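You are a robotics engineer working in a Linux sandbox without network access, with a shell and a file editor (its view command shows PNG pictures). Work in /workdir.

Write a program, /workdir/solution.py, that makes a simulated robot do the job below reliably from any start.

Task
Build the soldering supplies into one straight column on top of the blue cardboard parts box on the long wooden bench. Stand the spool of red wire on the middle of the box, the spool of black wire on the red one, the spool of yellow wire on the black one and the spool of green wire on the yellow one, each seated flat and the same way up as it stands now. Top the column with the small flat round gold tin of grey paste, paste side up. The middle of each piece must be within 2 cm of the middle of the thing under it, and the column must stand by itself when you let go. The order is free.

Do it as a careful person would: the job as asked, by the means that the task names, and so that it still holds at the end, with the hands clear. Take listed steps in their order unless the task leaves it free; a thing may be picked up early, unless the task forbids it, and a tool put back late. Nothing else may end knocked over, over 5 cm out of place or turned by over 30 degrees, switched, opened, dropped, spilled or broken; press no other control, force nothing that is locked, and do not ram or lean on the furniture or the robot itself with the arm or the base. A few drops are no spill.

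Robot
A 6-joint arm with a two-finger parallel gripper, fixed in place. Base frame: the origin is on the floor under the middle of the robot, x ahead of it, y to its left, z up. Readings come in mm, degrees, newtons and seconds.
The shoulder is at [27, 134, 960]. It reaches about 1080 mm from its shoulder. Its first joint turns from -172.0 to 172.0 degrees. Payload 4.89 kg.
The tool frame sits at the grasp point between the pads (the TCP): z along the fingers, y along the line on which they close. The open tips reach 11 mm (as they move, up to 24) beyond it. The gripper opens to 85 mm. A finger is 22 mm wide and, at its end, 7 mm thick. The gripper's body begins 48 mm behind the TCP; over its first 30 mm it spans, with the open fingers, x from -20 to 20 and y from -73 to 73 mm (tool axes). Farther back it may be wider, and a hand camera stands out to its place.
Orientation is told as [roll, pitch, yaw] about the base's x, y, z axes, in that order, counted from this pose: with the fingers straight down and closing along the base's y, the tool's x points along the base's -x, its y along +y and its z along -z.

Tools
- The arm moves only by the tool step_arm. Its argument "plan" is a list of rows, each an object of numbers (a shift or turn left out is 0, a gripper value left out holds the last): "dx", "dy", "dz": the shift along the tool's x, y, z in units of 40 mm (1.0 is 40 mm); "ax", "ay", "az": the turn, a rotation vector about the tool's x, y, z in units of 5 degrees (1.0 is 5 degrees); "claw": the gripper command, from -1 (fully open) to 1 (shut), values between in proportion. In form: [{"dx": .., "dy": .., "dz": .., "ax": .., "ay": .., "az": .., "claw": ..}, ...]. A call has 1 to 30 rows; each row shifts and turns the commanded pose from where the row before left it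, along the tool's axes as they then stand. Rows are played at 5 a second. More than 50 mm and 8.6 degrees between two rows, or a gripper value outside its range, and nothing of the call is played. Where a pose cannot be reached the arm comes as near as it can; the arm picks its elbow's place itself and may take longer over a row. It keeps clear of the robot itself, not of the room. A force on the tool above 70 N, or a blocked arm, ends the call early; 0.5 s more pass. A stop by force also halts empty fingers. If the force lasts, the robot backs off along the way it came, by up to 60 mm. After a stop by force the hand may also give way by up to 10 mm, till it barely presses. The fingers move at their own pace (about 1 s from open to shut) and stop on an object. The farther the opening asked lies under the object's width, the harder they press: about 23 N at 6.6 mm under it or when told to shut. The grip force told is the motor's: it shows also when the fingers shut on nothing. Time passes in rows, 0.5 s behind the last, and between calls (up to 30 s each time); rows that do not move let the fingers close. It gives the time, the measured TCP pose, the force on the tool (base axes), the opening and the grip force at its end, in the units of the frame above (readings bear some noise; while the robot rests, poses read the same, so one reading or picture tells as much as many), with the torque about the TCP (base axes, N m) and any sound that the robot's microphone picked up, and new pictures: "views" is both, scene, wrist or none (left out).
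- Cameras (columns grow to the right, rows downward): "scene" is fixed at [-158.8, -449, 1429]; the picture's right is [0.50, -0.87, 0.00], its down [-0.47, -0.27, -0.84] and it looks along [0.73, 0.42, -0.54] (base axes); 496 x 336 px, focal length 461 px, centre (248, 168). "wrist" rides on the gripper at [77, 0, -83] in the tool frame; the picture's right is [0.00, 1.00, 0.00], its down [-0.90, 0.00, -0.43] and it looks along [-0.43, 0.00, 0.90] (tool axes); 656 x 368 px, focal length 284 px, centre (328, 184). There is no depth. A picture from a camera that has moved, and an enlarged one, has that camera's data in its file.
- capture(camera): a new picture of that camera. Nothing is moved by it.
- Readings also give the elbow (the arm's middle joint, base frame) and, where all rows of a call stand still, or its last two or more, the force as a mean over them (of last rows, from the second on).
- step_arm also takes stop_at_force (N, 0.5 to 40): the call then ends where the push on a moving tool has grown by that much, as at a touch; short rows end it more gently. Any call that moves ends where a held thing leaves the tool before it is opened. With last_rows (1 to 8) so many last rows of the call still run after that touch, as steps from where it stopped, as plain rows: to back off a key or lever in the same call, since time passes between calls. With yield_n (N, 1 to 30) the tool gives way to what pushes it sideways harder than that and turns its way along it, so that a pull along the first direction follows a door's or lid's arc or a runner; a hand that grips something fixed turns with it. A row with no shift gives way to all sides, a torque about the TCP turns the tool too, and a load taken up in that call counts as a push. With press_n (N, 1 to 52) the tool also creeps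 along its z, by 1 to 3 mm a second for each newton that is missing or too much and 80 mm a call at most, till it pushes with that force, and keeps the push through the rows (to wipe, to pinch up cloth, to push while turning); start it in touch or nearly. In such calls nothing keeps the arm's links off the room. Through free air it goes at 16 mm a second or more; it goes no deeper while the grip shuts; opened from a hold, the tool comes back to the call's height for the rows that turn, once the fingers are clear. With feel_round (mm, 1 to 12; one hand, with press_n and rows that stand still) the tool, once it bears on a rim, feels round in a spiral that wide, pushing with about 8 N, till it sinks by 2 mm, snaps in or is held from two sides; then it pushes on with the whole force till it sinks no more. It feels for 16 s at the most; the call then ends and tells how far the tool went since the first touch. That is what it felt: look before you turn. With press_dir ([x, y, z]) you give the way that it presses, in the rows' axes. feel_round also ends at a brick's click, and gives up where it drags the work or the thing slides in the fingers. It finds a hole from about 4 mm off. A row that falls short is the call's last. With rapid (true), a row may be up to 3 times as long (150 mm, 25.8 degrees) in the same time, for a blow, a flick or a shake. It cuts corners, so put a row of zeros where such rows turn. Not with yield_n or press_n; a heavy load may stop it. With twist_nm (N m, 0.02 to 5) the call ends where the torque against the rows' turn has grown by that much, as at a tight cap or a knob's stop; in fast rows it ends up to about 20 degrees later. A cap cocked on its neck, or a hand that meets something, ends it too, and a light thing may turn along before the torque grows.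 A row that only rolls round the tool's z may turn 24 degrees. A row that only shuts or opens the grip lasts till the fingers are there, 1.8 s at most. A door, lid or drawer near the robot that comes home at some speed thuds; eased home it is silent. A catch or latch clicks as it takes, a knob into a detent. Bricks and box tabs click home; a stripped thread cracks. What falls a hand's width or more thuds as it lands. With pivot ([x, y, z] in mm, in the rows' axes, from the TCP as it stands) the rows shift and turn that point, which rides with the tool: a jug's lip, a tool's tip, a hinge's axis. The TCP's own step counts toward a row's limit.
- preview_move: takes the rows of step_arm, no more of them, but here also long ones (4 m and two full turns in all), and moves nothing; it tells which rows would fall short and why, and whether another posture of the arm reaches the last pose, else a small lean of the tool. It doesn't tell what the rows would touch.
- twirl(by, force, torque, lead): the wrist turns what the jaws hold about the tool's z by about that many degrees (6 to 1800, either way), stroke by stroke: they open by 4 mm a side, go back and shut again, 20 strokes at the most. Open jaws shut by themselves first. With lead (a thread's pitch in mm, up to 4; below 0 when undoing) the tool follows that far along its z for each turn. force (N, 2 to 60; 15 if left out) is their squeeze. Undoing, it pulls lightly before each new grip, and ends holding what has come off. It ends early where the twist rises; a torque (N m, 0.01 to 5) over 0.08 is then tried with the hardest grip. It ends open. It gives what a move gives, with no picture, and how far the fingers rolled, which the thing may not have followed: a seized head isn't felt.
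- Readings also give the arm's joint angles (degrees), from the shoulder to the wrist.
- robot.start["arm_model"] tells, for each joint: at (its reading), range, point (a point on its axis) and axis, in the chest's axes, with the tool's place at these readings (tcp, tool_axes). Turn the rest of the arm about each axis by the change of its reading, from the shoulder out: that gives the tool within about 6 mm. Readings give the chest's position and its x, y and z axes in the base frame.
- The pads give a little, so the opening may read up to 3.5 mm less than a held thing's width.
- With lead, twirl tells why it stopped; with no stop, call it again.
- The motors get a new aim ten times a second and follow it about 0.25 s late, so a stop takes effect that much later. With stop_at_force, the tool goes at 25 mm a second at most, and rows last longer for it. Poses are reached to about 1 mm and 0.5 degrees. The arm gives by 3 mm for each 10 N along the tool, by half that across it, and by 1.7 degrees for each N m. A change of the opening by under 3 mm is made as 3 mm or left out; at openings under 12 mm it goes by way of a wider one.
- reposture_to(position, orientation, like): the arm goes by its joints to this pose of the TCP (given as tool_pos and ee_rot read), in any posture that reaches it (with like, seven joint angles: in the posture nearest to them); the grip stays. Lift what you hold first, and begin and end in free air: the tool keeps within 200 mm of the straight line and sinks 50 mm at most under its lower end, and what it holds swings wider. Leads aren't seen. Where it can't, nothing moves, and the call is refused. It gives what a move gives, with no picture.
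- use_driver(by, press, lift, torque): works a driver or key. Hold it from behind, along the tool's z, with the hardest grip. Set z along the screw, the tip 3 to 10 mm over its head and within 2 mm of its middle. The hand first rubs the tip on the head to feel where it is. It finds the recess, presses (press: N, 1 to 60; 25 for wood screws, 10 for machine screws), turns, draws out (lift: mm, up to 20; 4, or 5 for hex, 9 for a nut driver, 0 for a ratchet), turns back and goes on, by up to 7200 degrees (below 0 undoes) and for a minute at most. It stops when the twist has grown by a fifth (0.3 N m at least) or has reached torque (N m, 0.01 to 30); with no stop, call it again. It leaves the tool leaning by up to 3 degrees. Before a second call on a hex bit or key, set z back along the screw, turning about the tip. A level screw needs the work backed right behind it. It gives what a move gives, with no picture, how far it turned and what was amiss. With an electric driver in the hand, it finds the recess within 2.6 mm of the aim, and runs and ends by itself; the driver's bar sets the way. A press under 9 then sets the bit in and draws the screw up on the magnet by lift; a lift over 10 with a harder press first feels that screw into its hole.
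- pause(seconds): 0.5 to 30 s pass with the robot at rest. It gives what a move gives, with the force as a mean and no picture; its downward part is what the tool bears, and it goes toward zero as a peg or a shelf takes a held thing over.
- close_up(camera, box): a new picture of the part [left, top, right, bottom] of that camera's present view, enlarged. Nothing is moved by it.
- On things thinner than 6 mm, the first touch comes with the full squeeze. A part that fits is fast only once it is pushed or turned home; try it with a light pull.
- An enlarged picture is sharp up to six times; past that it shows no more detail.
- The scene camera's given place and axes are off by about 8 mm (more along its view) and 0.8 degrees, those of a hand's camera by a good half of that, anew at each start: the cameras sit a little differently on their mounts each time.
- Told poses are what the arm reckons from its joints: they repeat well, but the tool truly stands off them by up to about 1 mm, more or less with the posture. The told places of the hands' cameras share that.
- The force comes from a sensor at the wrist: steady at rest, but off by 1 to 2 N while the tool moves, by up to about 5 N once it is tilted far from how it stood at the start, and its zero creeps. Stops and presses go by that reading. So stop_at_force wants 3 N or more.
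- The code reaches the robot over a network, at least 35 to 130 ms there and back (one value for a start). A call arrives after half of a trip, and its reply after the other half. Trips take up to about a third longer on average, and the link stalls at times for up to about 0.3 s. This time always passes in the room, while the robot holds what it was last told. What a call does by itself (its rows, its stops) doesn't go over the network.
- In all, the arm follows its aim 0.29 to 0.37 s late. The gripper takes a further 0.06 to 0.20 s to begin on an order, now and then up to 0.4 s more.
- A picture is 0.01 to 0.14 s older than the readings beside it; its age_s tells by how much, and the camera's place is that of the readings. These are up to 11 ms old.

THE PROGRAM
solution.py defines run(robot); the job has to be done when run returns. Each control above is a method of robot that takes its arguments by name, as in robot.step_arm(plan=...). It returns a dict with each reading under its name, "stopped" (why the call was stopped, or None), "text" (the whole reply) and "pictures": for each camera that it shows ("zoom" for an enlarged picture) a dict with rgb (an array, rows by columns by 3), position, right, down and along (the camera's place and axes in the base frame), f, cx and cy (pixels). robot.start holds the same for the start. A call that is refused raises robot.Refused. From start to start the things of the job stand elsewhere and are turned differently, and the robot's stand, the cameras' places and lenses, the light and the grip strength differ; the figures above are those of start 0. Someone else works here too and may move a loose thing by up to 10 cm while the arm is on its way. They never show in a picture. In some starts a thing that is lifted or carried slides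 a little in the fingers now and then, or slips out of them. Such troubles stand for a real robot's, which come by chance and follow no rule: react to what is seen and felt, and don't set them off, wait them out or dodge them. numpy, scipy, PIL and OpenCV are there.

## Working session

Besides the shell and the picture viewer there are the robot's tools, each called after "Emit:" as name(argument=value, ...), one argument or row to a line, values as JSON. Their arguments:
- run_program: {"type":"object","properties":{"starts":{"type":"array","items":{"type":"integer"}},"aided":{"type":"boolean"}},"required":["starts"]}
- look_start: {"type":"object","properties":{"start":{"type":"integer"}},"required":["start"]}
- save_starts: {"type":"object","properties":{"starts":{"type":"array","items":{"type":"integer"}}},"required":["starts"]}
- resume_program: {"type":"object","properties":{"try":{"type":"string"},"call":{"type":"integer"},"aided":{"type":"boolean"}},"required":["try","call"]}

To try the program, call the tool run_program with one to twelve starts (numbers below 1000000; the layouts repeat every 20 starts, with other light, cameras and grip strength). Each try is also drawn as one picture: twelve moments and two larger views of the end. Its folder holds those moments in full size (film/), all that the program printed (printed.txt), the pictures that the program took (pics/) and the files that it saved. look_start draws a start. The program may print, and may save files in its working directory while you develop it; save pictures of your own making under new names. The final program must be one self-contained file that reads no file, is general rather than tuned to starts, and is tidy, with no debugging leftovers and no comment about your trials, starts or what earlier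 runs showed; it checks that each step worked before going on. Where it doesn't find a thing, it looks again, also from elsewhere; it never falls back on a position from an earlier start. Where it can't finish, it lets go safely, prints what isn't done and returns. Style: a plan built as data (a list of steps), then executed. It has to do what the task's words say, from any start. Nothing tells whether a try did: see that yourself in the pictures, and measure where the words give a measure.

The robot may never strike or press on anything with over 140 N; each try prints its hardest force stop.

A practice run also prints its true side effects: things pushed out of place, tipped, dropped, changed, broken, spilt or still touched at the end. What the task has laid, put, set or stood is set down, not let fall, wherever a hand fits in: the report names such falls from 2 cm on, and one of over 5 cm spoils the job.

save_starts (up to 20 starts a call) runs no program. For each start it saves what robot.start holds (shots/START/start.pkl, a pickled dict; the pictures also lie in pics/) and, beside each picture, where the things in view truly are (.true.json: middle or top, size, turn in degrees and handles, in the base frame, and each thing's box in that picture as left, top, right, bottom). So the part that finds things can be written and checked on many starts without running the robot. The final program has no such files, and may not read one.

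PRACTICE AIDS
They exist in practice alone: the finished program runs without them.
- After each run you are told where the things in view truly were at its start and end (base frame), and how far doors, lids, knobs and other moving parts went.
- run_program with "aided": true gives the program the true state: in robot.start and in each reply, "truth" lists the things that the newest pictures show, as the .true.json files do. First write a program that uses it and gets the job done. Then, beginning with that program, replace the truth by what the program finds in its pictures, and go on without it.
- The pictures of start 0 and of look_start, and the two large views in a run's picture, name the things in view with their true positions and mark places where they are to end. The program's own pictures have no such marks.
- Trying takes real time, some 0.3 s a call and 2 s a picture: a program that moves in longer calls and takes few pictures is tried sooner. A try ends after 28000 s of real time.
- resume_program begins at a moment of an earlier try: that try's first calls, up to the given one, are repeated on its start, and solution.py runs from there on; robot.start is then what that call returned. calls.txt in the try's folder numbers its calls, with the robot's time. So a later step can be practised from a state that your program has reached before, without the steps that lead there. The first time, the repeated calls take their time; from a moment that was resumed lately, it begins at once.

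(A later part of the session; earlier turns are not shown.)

```bash
cd /workdir && wc -l dev/main.py && sed -n 1,420p dev/main.py
```

```text
1038 dev/main.py
"""Builds a column of four wire spools and a tin of solder paste on the blue parts box.

Everything is found with the hand camera, whose mount is calibrated on the spools.
Lengths are in mm and headings in degrees, in the base frame, unless noted.
"""
from dataclasses import dataclass, field, replace

import cv2
import numpy as np
from scipy.optimize import least_squares, linear_sum_assignment
from scipy.spatial.transform import Rotation

# ---------------------------------------------------------------- the plan and the things


@dataclass(frozen=True)
class Step:
    piece: str
    onto: str


PLAN = [
    Step("red spool", onto="box"),
    Step("black spool", onto="red spool"),
    Step("yellow spool", onto="black spool"),
    Step("green spool", onto="yellow spool"),
    Step("tin", onto="green spool"),
]


@dataclass(frozen=True)
class Shape:
    """A round piece. Its face is the disc on top by which the camera knows it."""
    radius: float
    height: float
    face_radius: float
    face_height: float
    tip_gap: float  # from its foot up to the fingertips that hold it


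SPOOL = Shape(radius=30.0, height=40.0, face_radius=30.1, face_height=40.0, tip_gap=5.0)
TIN = Shape(radius=23.0, height=13.0, face_radius=20.1, face_height=12.0, tip_gap=2.0)
WIRE_RADIUS, FLANGE = 25.0, 3.0
BOX_HALF, BOX_HEIGHT = np.array([65.0, 75.0]), 60.0

# Each wire's tint as log(red / green) and log(blue / green), measured against white.
WIRES = {
    "red spool": (0.65, -0.18),
    "black spool": (0.12, -0.15),
    "yellow spool": (0.23, -0.75),
    "green spool": (-0.24, -0.38),
}
SHAPES = {**dict.fromkeys(WIRES, SPOOL), "tin": TIN}

ROUGH_BENCH = 780.0  # only starts the search; the height is then measured
AREA = (np.array([340.0, -900.0]), np.array([1000.0, 760.0]))
MAP_CELL = 5.0
FULL_OPENING = 85.0
CROSSING_GAP = 18.0  # between a carried piece and the top that it is brought over
CENTRED = 10.0  # offset accepted between a piece and the thing under it
MAX_SETBACKS = 12


class Setback(Exception):
    """A step did not work; the job goes on after a fresh look."""


class GiveUp(Exception):
    """The job cannot be finished."""


# ---------------------------------------------------------------- geometry


def norm(vectors):
    return np.linalg.norm(vectors, axis=-1)


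def unit(degrees):
    angle = np.radians(degrees)
    return np.stack([np.cos(angle), np.sin(angle)], -1)


def heading(vector):
    return np.degrees(np.arctan2(vector[1], vector[0]))


def spokes(count):
    return unit(np.arange(count) * 360.0 / count)


def at_height(xy, z):
    xy = np.asarray(xy, float)
    return np.concatenate([xy, np.broadcast_to(z, xy.shape[:-1])[..., None]], -1)


def grid(low, high, cell):
    cells = np.broadcast_to(cell, len(low))
    return np.stack(np.meshgrid(*map(np.arange, low, high, cells), indexing="ij"), -1)


def box_distance(box, xy):
    """Distance from points to a box at (x, y, heading), seen from above; negative inside."""
    axes = unit(box[2] + np.array([0.0, 90.0]))
    beyond = np.abs((xy - box[:2]) @ axes.T) - BOX_HALF
    return norm(np.maximum(beyond, 0)) + np.minimum(beyond.max(-1), 0)


def tool_axes(roll, pitch, yaw):
    turn = Rotation.from_euler("xyz", [roll, pitch, yaw], degrees=True).as_matrix()
    return turn @ np.diag([-1.0, 1.0, -1.0])


@dataclass(frozen=True)
class Pose:
    """A tool pose with the jaws closing level; lean swings the fingers away from the camera."""
    x: float
    y: float
    z: float
    yaw: float = 0.0
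    lean: float = 0.0

    @property
    def xy(self):
        return np.array([self.x, self.y])

    @property
    def point(self):
        return np.array([self.x, self.y, self.z])

    @property
    def axes(self):
        return tool_axes(0.0, -self.lean, self.yaw)

    def at(self, xy=None, **changes):
        if xy is not None:
            changes.update(x=xy[0], y=xy[1])
        return replace(self, **changes)


def along(poses, stride, turn=7.0):
    """Even steps through the poses, the first one left out."""
    steps = []
    for start, end in zip(poses, poses[1:]):
        a, b = (np.array([p.x, p.y, p.z, p.yaw, p.lean]) for p in (start, end))
        count = int(np.ceil(max(norm((b - a)[:3]) / stride, norm((b - a)[3:]) / turn, 1e-6)))
        steps += [Pose(*(a + (b - a) * k / count)) for k in range(1, count + 1)]
    return steps


# Views of the whole bench; the turned and leaning ones also reveal the camera's mount.
SURVEY = [
    Pose(530, 330, 1230), Pose(520, 130, 1080, yaw=55), Pose(430, 130, 1080, lean=25),
    Pose(530, -80, 1230), Pose(430, -330, 1080, lean=25), Pose(520, -300, 1080, yaw=-55),
    Pose(530, -470, 1230),
]
WIDER_SURVEY = [
    Pose(420, -620, 1160, yaw=-30, lean=10), Pose(620, -330, 1180), Pose(420, -100, 1180),
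    Pose(620, 130, 1180), Pose(450, 520, 1160, yaw=20, lean=10),
]


# ---------------------------------------------------------------- pictures


class View:
    """A picture of the hand camera, with its geometry and the contrasts that mark things."""

    def __init__(self, picture, mount):
        self.picture = picture
        self.f = picture["f"]
        self.middle = np.array([picture["cx"], picture["cy"]]) - 0.5
        rgb = cv2.GaussianBlur(picture["rgb"].astype(np.float32), (0, 0), 0.7) + 12
        self.log = np.log(rgb)
        self.blue = self.log[..., 2] - self.log[..., 0]
        self.lid = self.blue + self.log[..., 2]
        grey = -np.abs(self.blue + 0.2)
        self.faces = {SPOOL: rgb[..., 2] / (1.5 * rgb[..., 2].mean()) + 0.6 * grey, TIN: grey}
        self.set_mount(mount)

    def set_mount(self, mount):
        """Corrects the told pose by a shift and a turn, both in the camera's axes."""
        told = np.stack([self.picture[axis] for axis in ("right", "down", "along")], 1)
        self.eye = self.picture["position"] + told @ mount[:3]
        self.axes = told @ Rotation.from_rotvec(mount[3:], degrees=True).as_matrix()

    def project(self, points):
        local = (points - self.eye) @ self.axes
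        return self.middle + self.f * local[..., :2] / np.maximum(local[..., 2:], 1e-3)

    def on_plane(self, pixels, z):
        rays = at_height((pixels - self.middle) / self.f, 1.0) @ self.axes.T
        return self.eye[:2] + rays[..., :2] * ((z - self.eye[2]) / rays[..., 2])[..., None]

    def pixel_size(self, points):
        return np.maximum((points - self.eye) @ self.axes[:, 2], 20.0) / self.f

    def sample(self, image, points):
        """The image at a two-dimensional array of points; NaN where it does not show them."""
        pixels = np.clip(self.project(points), -9, 9999).astype(np.float32)
        return cv2.remap(image, pixels[..., 0], pixels[..., 1], cv2.INTER_LINEAR,
                         borderMode=cv2.BORDER_CONSTANT, borderValue=(np.nan,) * 4)

    def colours(self, centre, inner, outer):
        """Log colours on the visible part of a level ring."""
        points = centre[:2] + np.linspace(inner, outer, 6)[:, None, None] * spokes(36)
        colours = self.sample(self.log, at_height(points, centre[2])).reshape(-1, 3)
        return colours[np.isfinite(colours).all(1)]

    def edges(self, image, points, normals, reach):
        """Where along each normal the image falls most steeply, and by how much."""
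        steps = np.linspace(-reach, reach, 41)
        half = 1.2 * self.pixel_size(points)[:, None, None] * normals[:, None]
        lines = points[:, None] + steps[:, None] * normals[:, None]
        fall = self.sample(image, lines - half) - self.sample(image, lines + half)
        seen = np.isfinite(fall).all(1)
        fall = np.nan_to_num(fall)
        best, peak = fall.argmax(1), fall.max(1)
        close = np.abs(steps - steps[best, None]) < 2 * norm(half)
        weight = np.maximum(fall - 0.7 * peak[:, None], 0) * close + 1e-9
        shift = weight @ steps / weight.sum(1)
        valid = seen & (best > 0) & (best < len(steps) - 1)
        return points + shift[:, None] * normals, np.where(valid, peak, 0.0)


@dataclass
class Face:
    """A piece's face in one picture. Its apparent size gives the centre's height."""
    view: View
    centre: np.ndarray
    rim: np.ndarray  # pixels
    quality: float  # the share of the rim that shows as an edge

    def place(self, z):
        """Its middle, if it is known to be at this height."""
        return self.view.on_plane(self.rim, z).mean(0)


def ring_peaks(view, shape, z, low, high):
    """Places on a level plane round which a face's rim seems to run, the best first."""
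    cell, pad = 2.0, 2.0 * round(shape.face_radius / 2 + 4)
    points = grid(low - pad, high + pad, cell)
    plane = cv2.GaussianBlur(view.sample(view.faces[shape], at_height(points, z)), (0, 0), 0.9)
    slope = np.nan_to_num(np.stack(np.gradient(plane), -1))
    slope /= norm(slope)[..., None] + 0.025
    offsets = grid([-pad] * 2, [pad + 1] * 2, cell)
    ring = np.exp(-0.5 * ((norm(offsets) - shape.face_radius) / (0.8 * cell)) ** 2)
    kernel = -offsets / (norm(offsets)[..., None] + 1e-6) * ring[..., None] / ring.sum()
    score = sum(cv2.filter2D(slope[..., k], -1, kernel[..., k], borderType=cv2.BORDER_CONSTANT)
                for k in (0, 1))
    peaks = (score > 0.3) & (score >= cv2.dilate(score, np.ones((7, 7), np.uint8)))
    peaks &= ((points >= low) & (points <= high)).all(-1)
    return points[peaks][np.argsort(-score[peaks])]


def fit_face(view, shape, xy, z):
    circle, outward = np.array([*xy, shape.face_radius]), spokes(72)
    pixel = view.pixel_size(at_height(xy, z))
    for reach in np.array([3.0, 1.0, 0.5]) + 2 * pixel:
        edge, fall = view.edges(view.faces[shape], at_height(circle[:2] + circle[2] * outward, z),
                                at_height(outward, 0.0), reach)
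        edge = edge[fall > 0.06, :2]
        if len(edge) < 20:
            return None
        circle = least_squares(lambda c: norm(edge - c[:2]) - c[2], circle, loss="cauchy",
                               f_scale=0.2 + 0.4 * pixel).x
    if not 0.75 < circle[2] / shape.face_radius < 1.3:
        return None
    on_rim = np.abs(norm(edge - circle[:2]) - circle[2]) < 0.5 + 0.6 * pixel
    centre = view.eye + (at_height(circle[:2], z) - view.eye) * shape.face_radius / circle[2]
    rim = view.project(at_height(circle[:2] + circle[2] * spokes(8), z))
    return Face(view, centre, rim, on_rim.sum() / len(outward))


def looks_like(view, shape, centre):
    """Whether a face there would be of one even tone: white on a spool, grey on the tin."""
    colours = view.colours(centre, 2, shape.face_radius - 6)
    if len(colours) < 120:
        return False
    red, _, blue = np.median(colours, 0)
    spread = np.subtract(*np.percentile(colours[:, 2], [85, 15]))
    return -0.45 < blue - red < 0.15 and spread < 0.6 and blue > (4.4 if shape is SPOOL else 3.5)


def find_faces(view, shape, z, low, high, least, depth):
    """The faces between two corners whose size puts them within depth of z, the best first."""
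    peaks = (xy for xy in ring_peaks(view, shape, z, low, high)
             if looks_like(view, shape, at_height(xy, z)))
    fits = (fit_face(view, shape, xy, z) for xy, _ in zip(peaks, range(12)))
    faces = []
    for face in sorted(filter(None, fits), key=lambda face: -face.quality):
        if (face.quality >= least and abs(face.centre[2] - z) < depth
                and all(norm(face.place(z) - other.place(z)) > shape.radius for other in faces)):
            faces.append(face)
    return faces


def face_near(view, shape, xy, foot, slack, least=0.6):
    """The face of a piece that stands at the height foot within slack of a place, or None."""
    z = foot + shape.face_height
    depth = (0.06 if shape is SPOOL else 0.14) * (view.eye[2] - z) + 2
    faces = find_faces(view, shape, z, xy - slack, xy + slack, least, depth)
    return faces[0] if faces else None


def wire_tint(view, top, turned=0.0):
    """The tint of the wire under a spool's top, and how many pixels high the wire shows."""
    toward = view.eye[:2] - top[:2]
    slope = max(view.eye[2] - top[2], 0.0) / max(norm(toward) - SPOOL.radius, 1.0)
    upper = top[2] - FLANGE - (SPOOL.radius - WIRE_RADIUS) * slope
    lower = top[2] - SPOOL.height + FLANGE
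    arc = top[:2] + WIRE_RADIUS * unit(heading(toward) + turned + np.linspace(-10, 10, 5))
    points = np.stack([at_height(arc, z) for z in lower + (upper - lower) * np.linspace(0.3, 0.7, 5)])
    colours = view.sample(view.log, points)
    if upper <= lower or not np.isfinite(colours).all():
        return np.zeros(2), 0.0
    red, green, blue = np.median(colours, (0, 1))
    shown = 2.5 * norm(view.project(points[0, 2]) - view.project(points[-1, 2]))
    return np.array([red - green, blue - green]), shown


def white_tint(face):
    red, green, blue = np.median(face.view.colours(face.centre, 2, 20), 0)
    return np.array([red - green, blue - green])


def nearest_wire(tint):
    return min(WIRES, key=lambda name: norm(tint - WIRES[name]))


def lid_outline(boxes, z, count):
    """Points round the tops of boxes at (x, y, heading), and their outward normals."""
    boxes = np.atleast_2d(boxes)
    outward = unit(boxes[:, 2:] + np.arange(4) * 90.0)
    across = outward[..., ::-1] * [-1, 1]
    middles = boxes[:, None, :2] + outward * np.tile(BOX_HALF, 2)[:, None]
    spread = np.tile(BOX_HALF[::-1], 2)[:, None] * np.linspace(-0.88, 0.88, count)
    points = middles[:, :, None] + across[:, :, None] * spread[..., None]
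    return (at_height(points.reshape(len(boxes), -1, 2), z),
            at_height(np.repeat(outward, count, 1), 0.0))


def fit_box(view, box, z):
    """Draws a box's pose onto its top's edges. Gives it with the share of them that agrees."""
    pixel = view.pixel_size(at_height(box[:2], z))
    for reach in np.array([6.0, 2.0, 1.0]) + 2 * pixel:
        (points,), (normals,) = lid_outline(box, z, 24)
        edge, fall = view.edges(view.lid, points, normals, reach)
        sharp, start = fall > 0.2, box

        def misfit(trial):
            (points,), (normals,) = lid_outline(trial, z, 24)
            return ((edge - points) * normals).sum(1)

        box = least_squares(lambda trial: np.r_[misfit(trial)[sharp], 0.05 * (trial - start)], box,
                            loss="cauchy", f_scale=0.4 + 0.4 * pixel).x
    sides = (sharp & (np.abs(misfit(box)) < 1.0 + 0.6 * pixel)).reshape(4, -1).mean(1)
    pinned = min(sides[::2].max(), sides[1::2].max()) > 0.4
    blue = view.sample(view.blue, (points - 8 * normals)[None]) > 0.2
    return box, sides.mean() if pinned and blue.mean() > 0.2 else 0.0


def search_box(view, near, slack, z):
    """The pose of the box within slack of a place, and how well it fits."""
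    boxes = grid([*(near - slack), 0], [*(near + slack), 180], 6)
    scores = []
    for row in boxes:
        points, normals = lid_outline(row.reshape(-1, 3), z, 8)
        inside, outside = (view.sample(view.lid, points + k * normals) for k in (-5, 5))
        blue = view.sample(view.blue, points - 5 * normals)
        scores.append(np.nan_to_num(np.clip(inside - outside, -0.3, 1.0) + np.clip(blue, 0, 0.4)).mean(1))
    return fit_box(view, boxes.reshape(-1, 3)[np.argmax(scores)], z)


def find_box(view, z):
    """The box, sought round the largest blue patch, and how well it fits."""
    points = grid(*AREA, 4)
    blue = (view.sample(view.blue, at_height(points, z)) > 0.4).astype(np.uint8)
    blue = cv2.morphologyEx(blue, cv2.MORPH_OPEN, np.ones((3, 3), np.uint8))
    count, labels, stats, _ = cv2.connectedComponentsWithStats(blue)
    areas = 16 * stats[1:, cv2.CC_STAT_AREA]
    if count < 2 or areas.max() < 2500:
        return None, 0.0
    return search_box(view, points[labels == 1 + areas.argmax()].mean(0), 66, z)


def group_faces(faces, z):
    """Gathers the faces of several pictures that show the same piece."""
    groups = []
    for face in faces:
        group = next((g for g in groups if norm(g[0].place(z) - face.place(z)) < 28), None)
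        if group is None:
            groups.append([face])
        else:
            group.append(face)
    return groups


def calibrate(groups, bench):
    """The camera's mount and the bench's height that make all views of the spools agree."""
    groups = [[face for face in group if face.quality > 0.9] for group in groups]
    groups = [group for group in groups if len(group) > 1]
    prior = np.array([4.0, 4.0, 5.0, 0.4, 0.4, 0.4, 30.0])

    def misfit(values):
        z, errors = bench + values[6] + SPOOL.height, []
        for group, xy in zip(groups, values[7:].reshape(-1, 2)):
            for face in group:
                face.view.set_mount(values[:6])
                errors.append((norm(face.view.on_plane(face.rim, z) - xy) - SPOOL.face_radius) / 0.6)
        return np.concatenate([*errors, values[:7] / prior])

    start = np.concatenate([np.zeros(7), *(g[0].place(bench + SPOOL.height) for g in groups)])
    values = least_squares(misfit, start, loss="soft_l1").x
    values = least_squares(misfit, values, loss="cauchy", f_scale=2.0).x
    return values[:6], bench + values[6]


def bare_room(views, bench, things):
    """A map of the distance to where the bare wood ends: the bench's edge, trays and gear."""
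```

```bash
cd /workdir && sed -n 420,1000p dev/main.py
```

```text
    """A map of the distance to where the bare wood ends: the bench's edge, trays and gear."""
    points = grid(*AREA, MAP_CELL)
    apart = np.min([norm(points - xy) - radius for xy, radius in things], 0)
    bare = apart < 15
    for view in views:
        red, green, blue = np.moveaxis(view.sample(view.log, at_height(points, bench)), -1, 0)
        tones = cv2.GaussianBlur(np.stack([green - red - 0.36 * (blue - red), blue - red], -1), (0, 0), 1)
        around = tones[(apart > 15) & (apart < 50) & np.isfinite(tones).all(-1)]
        if len(around) > 300:
            bare |= (np.abs(tones - np.median(around, 0)) < [0.03, 0.22]).all(-1)
    bare = cv2.medianBlur(bare.astype(np.uint8), 5)
    return MAP_CELL * cv2.distanceTransform(bare, cv2.DIST_L2, 5)


# ---------------------------------------------------------------- the arm


def tip_reach(opening):
    """How far the fingertips reach beyond the TCP; they swing forward as they close."""
    return np.sqrt(57.0 ** 2 - (opening / 2 - 6) ** 2) - 32.8


def grip_height(shape, lean):
    """The TCP's height over the foot of a piece that it holds."""
    down, aside = unit(lean)
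    return shape.tip_gap + tip_reach(2 * shape.radius) * down + 10 * aside


class Arm:
    def __init__(self, robot):
        self.robot, self.reading = robot, robot.start
        model = robot.start["arm_model"]
        points, axes = np.array(model["point"]), np.array(model["axis"])
        self.shoulder = points[0] + robot.start["chest position"]
        self.span = sum(norm(np.cross(points[b] - points[a], axes[1])) for a, b in ((1, 3), (3, 4)))
        self.side = (points[5] - points[0]) @ axes[1]
        self.wrist_link = abs((points[6] - points[5]) @ axes[5])
        self.hand_length = (model["tcp"] - points[5]) @ axes[6]

    @property
    def pose(self):
        _, pitch, yaw = self.reading["ee_rot"]
        return Pose(*self.reading["tool_pos"], yaw=yaw, lean=-pitch)

    @property
    def opening(self):
        return self.reading["grip_width"]

    def bearing(self, xy):
        return heading(xy - self.shoulder[:2])

    def wrist(self, pose):
        """Points on the wrist's joints, back to the forearm's end."""
        fingers = pose.axes[:, 2]
        centre = pose.point - self.hand_length * fingers
        distance = max(norm((centre - self.shoulder)[:2]), self.side)
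        left = at_height(unit(self.bearing(centre[:2]) + np.degrees(np.arccos(self.side / distance))), 0.0)
        back = np.cross(left, fingers)
        joint = centre + self.wrist_link * back / norm(back)
        return np.array([centre, joint, joint - self.side / 2 * left, joint - self.side * left])

    def reaches(self, pose):
        return norm(self.wrist(pose)[-1] - self.shoulder) < self.span - 8

    def spheres(self, pose, opening):
        """Centres and radii of spheres that cover the fingers, the hand, its camera and the wrist."""
        half, tip = opening / 2, tip_reach(opening)
        finger = [(-6, half + 3, tip - 5, 5), (6, half + 3, tip - 5, 5), (0, half + 3, tip - 20, 12),
                  (0, half + 12, tip - 45, 15), (0, half + 12, -65, 20)]
        body = [(0, 0, -68, 22), (0, 0, -110, 45), (-45, 0, -110, 28), (0, 0, -170, 48), (82, 0, -94, 30)]
        local = np.array([*finger, *((x, -y, z, r) for x, y, z, r in finger), *body])
        centres = pose.point + local[:, :3] @ pose.axes.T
        return np.vstack([centres, self.wrist(pose)]), np.r_[local[:, 3], [58.0] * 4]

    def play(self, steps, settle=0, **options):
        """Moves through the steps. Gives the reason if it was stopped on the way."""
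        point, axes, rows = np.array(self.reading["tool_pos"]), tool_axes(*self.reading["ee_rot"]), []
        for step in steps:
            shift = axes.T @ (step.point - point) / 40
            turn = Rotation.from_matrix(axes.T @ step.axes).as_rotvec(degrees=True) / 5
            rows.append(dict(zip(("dx", "dy", "dz", "ax", "ay", "az"), map(float, [*shift, *turn]))))
            point, axes = step.point, step.axes
        rows += [{"dx": 0.0}] * settle
        for first in range(0, len(rows), 30):
            self.reading = self.robot.step_arm(plan=rows[first:first + 30], **options)
            if self.reading["stopped"]:
                return self.reading["stopped"]
        return None

    def move(self, *poses, stride=45.0, settle=1):
        stopped = self.play(along([self.pose, *poses], stride), settle)
        if stopped:
            raise Setback(f"a move was {stopped}")
        if norm(self.pose.point - poses[-1].point) > 10:
            raise Setback("a move fell short")

    def lower(self, *stages):
        """Goes straight down through (height, stride) stages. Tells whether it touched anything."""
        steps, pose = [], self.pose
        for z, stride in stages:
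            if z < pose.z:
                steps += along([pose, pose.at(z=z)], stride)
                pose = steps[-1]
        return self.play(steps, stop_at_force=4.0) is not None

    def grip(self, claw):
        self.reading = self.robot.step_arm(plan=[{"claw": claw}, {"dx": 0.0}])

    def close(self):
        self.grip(1.0)

    def open(self):
        if self.opening < FULL_OPENING - 3:
            self.grip(-1.0)


# ---------------------------------------------------------------- what is known of the bench


@dataclass
class World:
    bench: float = ROUGH_BENCH
    box: np.ndarray = None  # x, y, heading
    column: dict = field(default_factory=dict)  # name: middle, from the box upward
    loose: dict = field(default_factory=dict)  # name: middle of its foot (x, y, z)
    room: np.ndarray = None

    @property
    def lid(self):
        return self.bench + BOX_HEIGHT

    @property
    def top(self):
        return self.lid + sum(SHAPES[name].height for name in self.column)

    @property
    def top_name(self):
        return [*["box"], *self.column][-1]

    @property
    def top_middle(self):
        return self.column.get(self.top_name, self.box[:2])

    def move_box(self, box):
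        """Takes a new pose of the box; the column rides with it."""
        shift = box[:2] - self.box[:2]
        if norm(shift) > 4:
            self.column = {name: xy + shift for name, xy in self.column.items()}
        self.box = box

    def clearance(self, centres, radii, but):
        """The least gap between spheres and the box, the column and the loose pieces but one."""
        xy = centres[:, :2]
        solids = [(box_distance(self.box, xy), self.lid)]
        solids += [(norm(xy - middle) - SPOOL.radius, self.top) for middle in self.column.values()]
        solids += [(norm(xy - foot[:2]) - SHAPES[name].radius, foot[2] + SHAPES[name].height)
                   for name, foot in self.loose.items() if name != but]
        return min((np.hypot(np.maximum(aside, 0), np.maximum(centres[:, 2] - top, 0)) - radii).min()
                   for aside, top in solids)

    def bare(self, xy):
        cells = np.rint((xy - AREA[0]) / MAP_CELL).astype(int).clip(0, np.array(self.room.shape) - 1)
        return self.room[cells[..., 0], cells[..., 1]]

    def crowding(self, xy, name):
        """How bad it is for a piece to pass low over these places, or to come down on them."""
        radius = SHAPES[name].radius
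        to_box = box_distance(self.box, xy) - radius
        cost = np.maximum(radius + 35 - self.bare(xy), 0) / 20 + np.maximum(20 - to_box, 0) ** 2 / 10
        for other, foot in self.loose.items():
            if other != name:
                gap = norm(xy - foot[:2]) - radius - SHAPES[other].radius
                cost = cost + np.maximum(30 - gap, 0) / 5
        return cost


# ---------------------------------------------------------------- the job


class Job:
    def __init__(self, robot):
        self.robot, self.arm, self.world = robot, Arm(robot), World()
        self.mount = np.zeros(6)
        self.white = np.zeros(2)
        self.held = None  # the name of the piece in the fingers
        self.hang = np.zeros(3)  # its foot, from the TCP, in the base's axes with the tool at yaw 0
        self.bad_grasps = []

    # ------------------------------------------------------------ looking

    def look(self):
        return View(self.robot.capture(camera="wrist")["pictures"]["wrist"], self.mount)

    def look_from(self, pose):
        self.travel(pose, settle=2)
        return self.look()

    def tour(self, poses):
        if abs(self.arm.pose.y - poses[-1].y) < abs(self.arm.pose.y - poses[0].y):
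            poses = poses[::-1]
        return [self.look_from(pose) for pose in poses]

    def sightings(self, views, shape, foot):
        """The pieces of a shape that stand at a height, each as the faces that show it."""
        z = foot + shape.face_height
        share = 0.1 if shape is SPOOL else 0.14
        faces = [face for view in views
                 for face in find_faces(view, shape, z, *AREA, 0.75, share * (view.eye[2] - z))]
        return group_faces(faces, z)

    def get_bearings(self):
        """Calibrates the camera, measures the bench's height and finds everything on it."""
        views = self.tour(SURVEY)
        spools = self.sightings(views, SPOOL, self.world.bench)
        if sum(len(group) > 1 for group in spools) < 2:
            views += self.tour(WIDER_SURVEY)
            spools = self.sightings(views, SPOOL, self.world.bench)
        if not spools:
            raise GiveUp("no spool was found")
        self.mount, self.world.bench = calibrate(spools, self.world.bench)
        self.white = np.median([white_tint(face) for group in spools for face in group], 0)
        for view in views:
            view.set_mount(self.mount)
        self.read_bench(views)
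        if self.world.box is None or len(self.world.loose) < len(SHAPES):
            views += self.tour(WIDER_SURVEY)
            self.read_bench(views)
        if self.world.box is None:
            raise GiveUp("the box was not found")
        things = [(foot[:2], SHAPES[name].radius) for name, foot in self.world.loose.items()]
        self.world.room = bare_room(views, self.world.bench, [*things, (self.world.box[:2], 80)])

    def read_bench(self, views):
        """Takes the places of the box and of the loose pieces from these views."""
        world = self.world
        box, quality = max((find_box(view, world.lid) for view in views), key=lambda fit: fit[1])
        if quality > 0.55:
            if world.box is None:
                world.box = box
            world.move_box(box)
        world.loose = {}
        for foot in (world.bench, world.lid):
            self.name_spools(self.free_standing(views, SPOOL, foot), foot)
            tins = self.free_standing(views, TIN, foot)
            if tins and "tin" not in {**world.column, **world.loose}:
                world.loose["tin"] = self.foot_of(max(tins, key=len), TIN, foot)

    def free_standing(self, views, shape, foot):
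        """Sightings that can be a piece on the bench, or on the box beside the column."""
        world, groups = self.world, []
        for group in self.sightings(views, shape, foot):
            xy = self.foot_of(group, shape, foot)[:2]
            on_box = world.box is not None and box_distance(world.box, xy) < 0
            taken = [*world.column.values(), *(other[:2] for other in world.loose.values())]
            if on_box == (foot > world.bench) and all(norm(xy - other) > 40 for other in taken):
                groups.append(group)
        return groups

    @staticmethod
    def foot_of(group, shape, foot):
        return at_height(np.median([face.place(foot + shape.face_height) for face in group], 0), foot)

    def name_spools(self, groups, foot):
        """Tells the spools apart by their wires and notes them as loose."""
        names = [name for name in WIRES if name not in {**self.world.column, **self.world.loose}]
        if not names or not groups:
            return
        costs = np.ones((len(groups), len(names)))
        for row, group in zip(costs, groups):
            top = self.foot_of(group, SPOOL, foot) + [0, 0, SPOOL.height]
            tints, shown = map(np.array, zip(*(wire_tint(face.view, top) for face in group)))
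            if shown.max() > 2.5:
                clear = tints[shown >= 0.5 * shown.max()] - self.white
                row[:] = [np.median(norm(clear - WIRES[name])) for name in names]
        for row, column in zip(*linear_sum_assignment(costs)):
            if costs[row, column] < 0.35:
                self.world.loose[names[column]] = self.foot_of(groups[row], SPOOL, foot)

    def search(self, name):
        """Looks over the bench for a piece, from more places if need be."""
        views = []
        for poses in (SURVEY, WIDER_SURVEY):
            views += self.tour(poses)
            self.read_bench(views)
            if name in self.world.loose:
                return
        raise GiveUp(f"the {name} was not found standing anywhere")

    def track_box(self, view):
        """Follows the box in a view from over it. Tells whether it was seen."""
        world = self.world
        box, quality = fit_box(view, world.box, world.lid)
        if quality < 0.45:
            box, quality = search_box(view, world.box[:2], 114, world.lid)
        if quality >= 0.35:
            world.move_box(box)
        return quality >= 0.35

    def look_down_on_column(self):
        world = self.world
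        for height in (90, 180):
            view = self.look_from(Pose(*world.top_middle, world.top + height, self.arm.pose.yaw))
            if self.track_box(view):
                return view
        self.read_bench(self.tour(SURVEY))
        return self.look_from(Pose(*world.top_middle, world.top + 90))

    def check_top(self, name):
        """Finds out what tops the column now, where the named piece may just have been added."""
        world = self.world
        view = self.look_down_on_column()
        face = face_near(view, SHAPES[name], world.top_middle, world.top, 32)
        if face:
            middle = face.place(world.top + SHAPES[name].face_height)
            if norm(middle - world.top_middle) <= CENTRED:
                world.column[name] = middle
                world.loose.pop(name, None)
            else:
                world.loose[name] = at_height(middle, world.top)
            return
        while world.column:
            top_name, middle = world.column.popitem()
            face = face_near(view, SHAPES[top_name], middle, world.top, 32)
            if face:
                self.check_top(top_name)
                return

    def inspect(self):
        """Checks from two sides that every spool shows its wire, in its place in the column."""
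        world = self.world
        for side in (-35, 35):
            yaw = self.arm.bearing(world.box[:2]) + side
            view = self.look_from(Pose(*(world.box[:2] - 150 * unit(yaw)), world.top + 50, yaw, 10))
            top = world.lid
            for name, middle in world.column.items():
                top += SHAPES[name].height
                for turned in (-30, 30) if name in WIRES else ():
                    tint, _ = wire_tint(view, at_height(middle, top), turned)
                    if nearest_wire(tint - self.white) != name:
                        raise GiveUp(f"the {name} does not show in its place in the column")

    # ------------------------------------------------------------ moving

    def travel(self, pose, settle=1):
        """Takes the empty hand to a pose, over everything that stands on the bench."""
        start = self.arm.pose
        height = self.world.top + 90
        if norm(pose.xy - start.xy) < 5 and abs(pose.yaw - start.yaw) < 5:
            route = [start.at(z=max(start.z, min(pose.z, start.z + 50))), pose]
        else:
            route = [self.in_reach(start.at(z=max(start.z, min(height, start.z + 60)))),
                     self.in_reach(start.at(z=max(start.z, height))),
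                     self.in_reach(pose.at(z=max(pose.z, height))), pose]
        corners = [start]
        for corner in route:
            if norm(corner.point - corners[-1].point) > 3 or corner is pose:
                corners.append(corner)
        self.arm.move(*corners[1:], settle=settle)

    def in_reach(self, pose):
        """The pose, drawn in toward the shoulder as far as it takes to reach it."""
        inward = -5 * unit(self.arm.bearing(pose.xy))
        for _ in range(80):
            if self.arm.reaches(pose):
                break
            pose = pose.at(pose.xy + inward)
        return pose

    def clearance(self, poses, opening, name):
        centres, radii = zip(*(self.arm.spheres(pose, opening) for pose in poses))
        return self.world.clearance(np.vstack(centres), np.concatenate(radii), name)

    def choose_grasp(self, name):
        """The most upright grasp in reach whose fingers come down clear of the neighbours."""
        foot, shape = self.world.loose[name], SHAPES[name]
        bearing = self.arm.bearing(foot[:2])
        best, least = None, np.inf
        for lean in (0, 6, 12, 18, 24, 30, 36):
            for yaw in bearing + np.arange(-100, 101, 10):
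                pose = Pose(*foot[:2], foot[2] + grip_height(shape, lean), yaw, lean)
                way_in = [pose.at(z=pose.z + rise) for rise in (0, 30, 60, 90)]
                if not self.arm.reaches(way_in[-1]):
                    continue
                gap = self.clearance(way_in, FULL_OPENING, name)
                tips = foot[:2] + 48 * unit(yaw + np.array([90, -90]))
                tried = sum(norm(bad.xy - pose.xy) < 15 and abs(bad.yaw - yaw) < 25 for bad in self.bad_grasps)
                cost = (lean + 0.1 * abs(yaw) + 1.5 * max(25 - gap, 0) + 40 * tried
                        + 0.5 * np.maximum(20 - self.world.bare(tips), 0).sum())
                if gap > 1 and cost < least:
                    best, least = pose, cost
            if least < lean + 6:
                break
        if best is None:
            raise GiveUp(f"the {name} is out of reach or hemmed in")
        return best

    def ground_routes(self, name, start):
        """Ways over bare bench to a place beside the box, as (cost, via, end), the best first."""
        world, radius = self.world, SHAPES[name].radius
        rays = world.box[:2] + np.arange(80.0, 180.0, 2.0)[:, None, None] * spokes(36)
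        ends = rays[(box_distance(world.box, rays) > radius + 22).argmax(0), np.arange(36)]
        vias = grid(np.minimum(start, world.box[:2]) - 160, np.maximum(start, world.box[:2]) + 160, 30)
        vias = np.vstack([start, vias.reshape(-1, 2)])

        def leg(a, b):
            points = a[..., None, :] + (b - a)[..., None, :] * np.linspace(0.02, 0.98, 25)[:, None]
            return norm(b - a) * (1 + world.crowding(points, name).mean(-1))

        costs = leg(start, vias)[:, None] + leg(vias[:, None], ends[None])
        costs[1:] += 15
        totals = costs.min(0) + 3 * norm(ends - world.top_middle) + 150 * world.crowding(ends, name)
        return [(totals[k], vias[costs[:, k].argmin()], ends[k]) for k in np.argsort(totals)]

    def choose_route(self, name):
        """Poses that carry the held piece low over the bench to a place beside the box."""
        world, shape, start = self.world, SHAPES[name], self.arm.pose
        lifted = start.at(z=start.z + shape.height + 12)
        high = world.top + CROSSING_GAP - self.hang[2]
        yaws = [start.yaw, *(self.arm.bearing(world.box[:2]) + np.arange(-90, 91, 15))]
        best, least = None, np.inf
        for cost, via, end in self.ground_routes(name, start.xy):
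            for yaw in sorted(yaws, key=lambda yaw: abs(yaw - start.yaw)):
                total = cost + abs(yaw - start.yaw)
                if total >= least:
                    break
                share = norm(via - start.xy) / (norm(via - start.xy) + norm(end - via) + 1e-6)
                beside = lifted.at(end, yaw=yaw)
                route = [lifted, lifted.at(via, yaw=start.yaw + share * (yaw - start.yaw)), beside]
                route = route if share > 0 else [lifted, beside]
                poses = along([*route, beside.at(z=high), beside.at(world.top_middle, z=high)], 30, 15)
                if all(map(self.arm.reaches, poses)):
                    total += 40 * max(14 - self.clearance(poses, 2 * shape.radius, name), 0)
                    if total < least:
                        best, least = route, total
        if best is None:
            raise GiveUp(f"there is no way to carry the {name} to the box")
        return best

    # ------------------------------------------------------------ handling

    def find_again(self, view, name):
        """Updates a loose piece's place from a close view. Tells whether it was seen."""
        world, shape = self.world, SHAPES[name]
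        foot = world.loose[name]
        z = foot[2] + shape.face_height
        depth = (0.07 if shape is SPOOL else 0.16) * (view.eye[2] - z)
        faces = find_faces(view, shape, z, foot[:2] - 130, foot[:2] + 130, 0.65, depth)
        for face in sorted(faces, key=lambda face: norm(face.place(z) - foot[:2])):
            xy = face.place(z)
            others = [*(other[:2] for key, other in world.loose.items() if key != name)]
            if foot[2] == world.bench:
                others += world.column.values()
            if any(norm(xy - other) < 25 for other in others):
                continue
            if shape is SPOOL:
                tint, shown = wire_tint(view, at_height(xy, z))
                if shown > 5 and nearest_wire(tint - self.white) != name:
                    continue
            world.loose[name] = at_height(xy, foot[2])
            return True
        return False

    def hover(self, name):
        """Comes over a piece, following it if it has been moved. Gives the grasp for it."""
        for _ in range(5):
            if name not in self.world.loose:
                self.search(name)
            grasp = self.choose_grasp(name)
            above = grasp.at(z=grasp.z + 90)
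            if self.find_again(self.look_from(above), name):
                xy = self.world.loose[name][:2]
                if norm(xy - grasp.xy) < 6:
                    return grasp.at(xy)
            elif not self.find_again(self.look_from(self.in_reach(above.at(z=above.z + 160))), name):
                del self.world.loose[name]
        raise Setback(f"the {name} was not where it had been seen")

    def pick(self, name):
        arm, shape = self.arm, SHAPES[name]
        grasp = self.hover(name)
        foot = self.world.loose[name]
        arm.move(grasp.at(z=max(grasp.z + shape.height + 30, self.world.lid + 35)), settle=0)
        if arm.lower((grasp.z, 5.0)):
            self.bad_grasps.append(grasp)
            raise Setback(f"the fingers met something on their way down round the {name}")
        face = face_near(self.look(), shape, foot[:2], foot[2], 10, least=0.4)
        if face is None or norm(face.place(foot[2] + shape.face_height) - arm.pose.xy) > 8:
            raise Setback(f"the {name} is not between the fingers")
        arm.close()
        if abs(arm.opening - 2 * shape.radius) > 4:
            raise Setback(f"the fingers did not close on the {name}")
        self.held, self.hang = name, np.array([0.0, 0.0, foot[2] - arm.pose.z])

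    def check_hold(self):
        if abs(self.arm.opening - 2 * SHAPES[self.held].radius) > 5:
            raise Setback(f"the {self.held} slipped out of the fingers")

    def held_offset(self, view):
        """Measures how the held piece hangs now. Gives its middle's offset from the TCP."""
        shape, pose = SHAPES[self.held], self.arm.pose
        z = pose.z + self.hang[2] + shape.face_height
        faces = [face for drop in (0, 5, 10)
                 for face in find_faces(view, shape, z - drop, pose.xy - 14, pose.xy + 14, 0.5, 12)]
        if faces:
            centre = max(faces, key=lambda face: face.quality).centre
            self.hang = np.array([(centre[:2] - pose.xy) @ unit(pose.yaw), 0.0,
                                  centre[2] - shape.face_height - pose.z])
        return self.hang[0] * unit(pose.yaw)

    def carry(self, name):
        """Brings the held piece over the column. It stays low for as long as it can."""
        arm, world = self.arm, self.world
        if world.loose[name][2] == world.bench:
            arm.move(*self.choose_route(name), stride=35)
            self.check_hold()
            self.held_offset(self.look())
        raised = arm.pose.at(z=max(world.top + CROSSING_GAP - self.hang[2], arm.pose.z))
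        arm.move(raised, raised.at(world.top_middle - self.hang[0] * unit(raised.yaw)), stride=48)
        self.check_hold()

    def place(self, name):
        """Centres the held piece over the column, sets it down by feel and lets go."""
        arm, world = self.arm, self.world
        for rise in (0, 0, 100, 0, None):
            if rise is None:
                raise Setback("the box is not where it was")
            view = self.look()
            seen = self.track_box(view)
            aim = (world.top_middle + world.box[:2]) / 2 - self.held_offset(view)
            pose = arm.pose.at(aim, z=world.top + CROSSING_GAP - self.hang[2])
            if seen and norm(pose.xy - arm.pose.xy) < 6:
                break
            arm.move(pose if seen else arm.pose.at(z=pose.z + rise))
            self.check_hold()
        if norm(pose.xy - arm.pose.xy) > 1:
            arm.move(pose, settle=0)
        seat = world.top - self.hang[2]
        touched = arm.lower((seat + 7, 3.0), (seat - 10, 1.0))
        self.check_hold()
        if not touched or arm.pose.z > seat + 12:
            raise Setback(f"the {name} did not come to rest on the {world.top_name}")
        self.let_go()

    def let_go(self):
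        self.arm.open()
        self.held = None

    def free_hand(self):
        """Sets down whatever is still held on bare bench, opens and draws the hand up."""
        arm, world, name = self.arm, self.world, self.held
        if name and abs(arm.opening - 2 * SHAPES[name].radius) <= 5:
            spots = arm.pose.xy + grid([-240, -240], [241, 241], 20).reshape(-1, 2)
            costs = 100 * world.crowding(spots, name) + norm(spots - arm.pose.xy)
            down = arm.pose.at(z=world.bench - self.hang[2])
            spot = next(xy for xy in spots[np.argsort(costs)] if arm.reaches(down.at(xy))
                        and self.clearance([down.at(xy)], FULL_OPENING, name) > 10)
            raised = arm.pose.at(z=max(arm.pose.z, world.top + CROSSING_GAP - self.hang[2]))
            if norm(spot - arm.pose.xy) > 1:
                arm.play(along([arm.pose, raised, raised.at(spot), down.at(spot, z=down.z + 70)], 35))
            arm.lower((down.z + 12, 5.0), (down.z - 12, 1.5))
        if name:
            world.loose[name] = at_height(arm.pose.xy, world.bench)
        self.let_go()
        arm.play(along([arm.pose, self.in_reach(arm.pose.at(z=arm.pose.z + 70))], 25))

    # ------------------------------------------------------------ the steps

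    def open_steps(self):
        return [step for step in PLAN if step.piece not in self.world.column]

    def stack(self, step):
        if self.world.top_name != step.onto:
            raise GiveUp(f"the {step.onto} does not top the column")
        self.pick(step.piece)
        self.carry(step.piece)
        self.place(step.piece)
        del self.world.loose[step.piece]
        self.check_top(step.piece)
        if step.piece not in self.world.column:
            raise Setback(f"the {step.piece} is not seated on the middle of the {step.onto}")
```

```bash
cd /workdir && cat dev/tail.py dev/mk.sh && ls runs && ls runs/007_start7
```

```text
# ---- development wrapper (logs only)
_run = run
def run(robot):
    import pickle, json
    log=[]; truth={}; f=open('moves.txt','w')
    def note(rep):
        for o in rep.get('truth') or []:
            if 'centre' in o and any(k in o['name'] for k in('spool','tin of','capac')):
                old=truth.get(o['name'])
                if old and (np.linalg.norm(np.subtract(old['centre'],o['centre']))>2.5 or old['tilt']!=o['tilt']): print('   truth',o['name'],o['centre'],o['tilt'],file=f)
                truth[o['name']]=o
    class W:
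        Refused=robot.Refused
        start={k:v for k,v in robot.start.items() if k!='truth'}
        def __getattr__(s,n):
            def call(**kw):
                rep=getattr(robot,n)(**kw); note(rep)
                import traceback; who='>'.join(fr.name for fr in traceback.extract_stack()[:-1] if 'solution' in fr.filename and fr.name not in('run','build','play','<listcomp>'))
                log.append(dict(call=n,kw=kw,rep=rep,who=who,truth=dict(truth)))
                if 'tool_pos' in rep: print(len(log),who,len(kw.get('plan',[])),rep['time'],rep['tool_pos'],rep['ee_rot'],rep['wrist_force'],rep['grip_width'],(rep['stopped'] or '')[:50],[l for l in rep['text'].split('\n') if 'sound' in l or 'heard' in l] or '',file=f)
                else: print(len(log),who,file=f)
                return {k:v for k,v in rep.items() if k!='truth'}
            return call
    note(robot.start)
    global Job
    jobs=[]; J=Job
    class Job(J):
        def __init__(s,r): J.__init__(s,r); jobs.append(s)
    try: _run(W())
    finally:
        j=jobs[0]; print('bench',round(j.world.bench,1),'mount',j.mount.round(2),file=f); f.close()
        pickle.dump(dict(start=robot.start,log=log,mount=j.mount,bench=j.world.bench,room=j.world.room),open('trace.pkl','wb'))
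#!/bin/bash
cat /workdir/dev/main.py /workdir/dev/tail.py > /workdir/solution.py
002_start0
003_start0
004_start1
004_start10
004_start2
004_start3
004_start4
004_start5
004_start6
004_start7
004_start8
004_start9
005_start9
006_start2
007_start10
007_start11
007_start12
007_start13
007_start14
007_start15
007_start16
007_start17
007_start18
007_start5
007_start7
007_start9
calls.txt
film
film.png
moves.txt
pics
printed.txt
solution.py
trace.pkl
```

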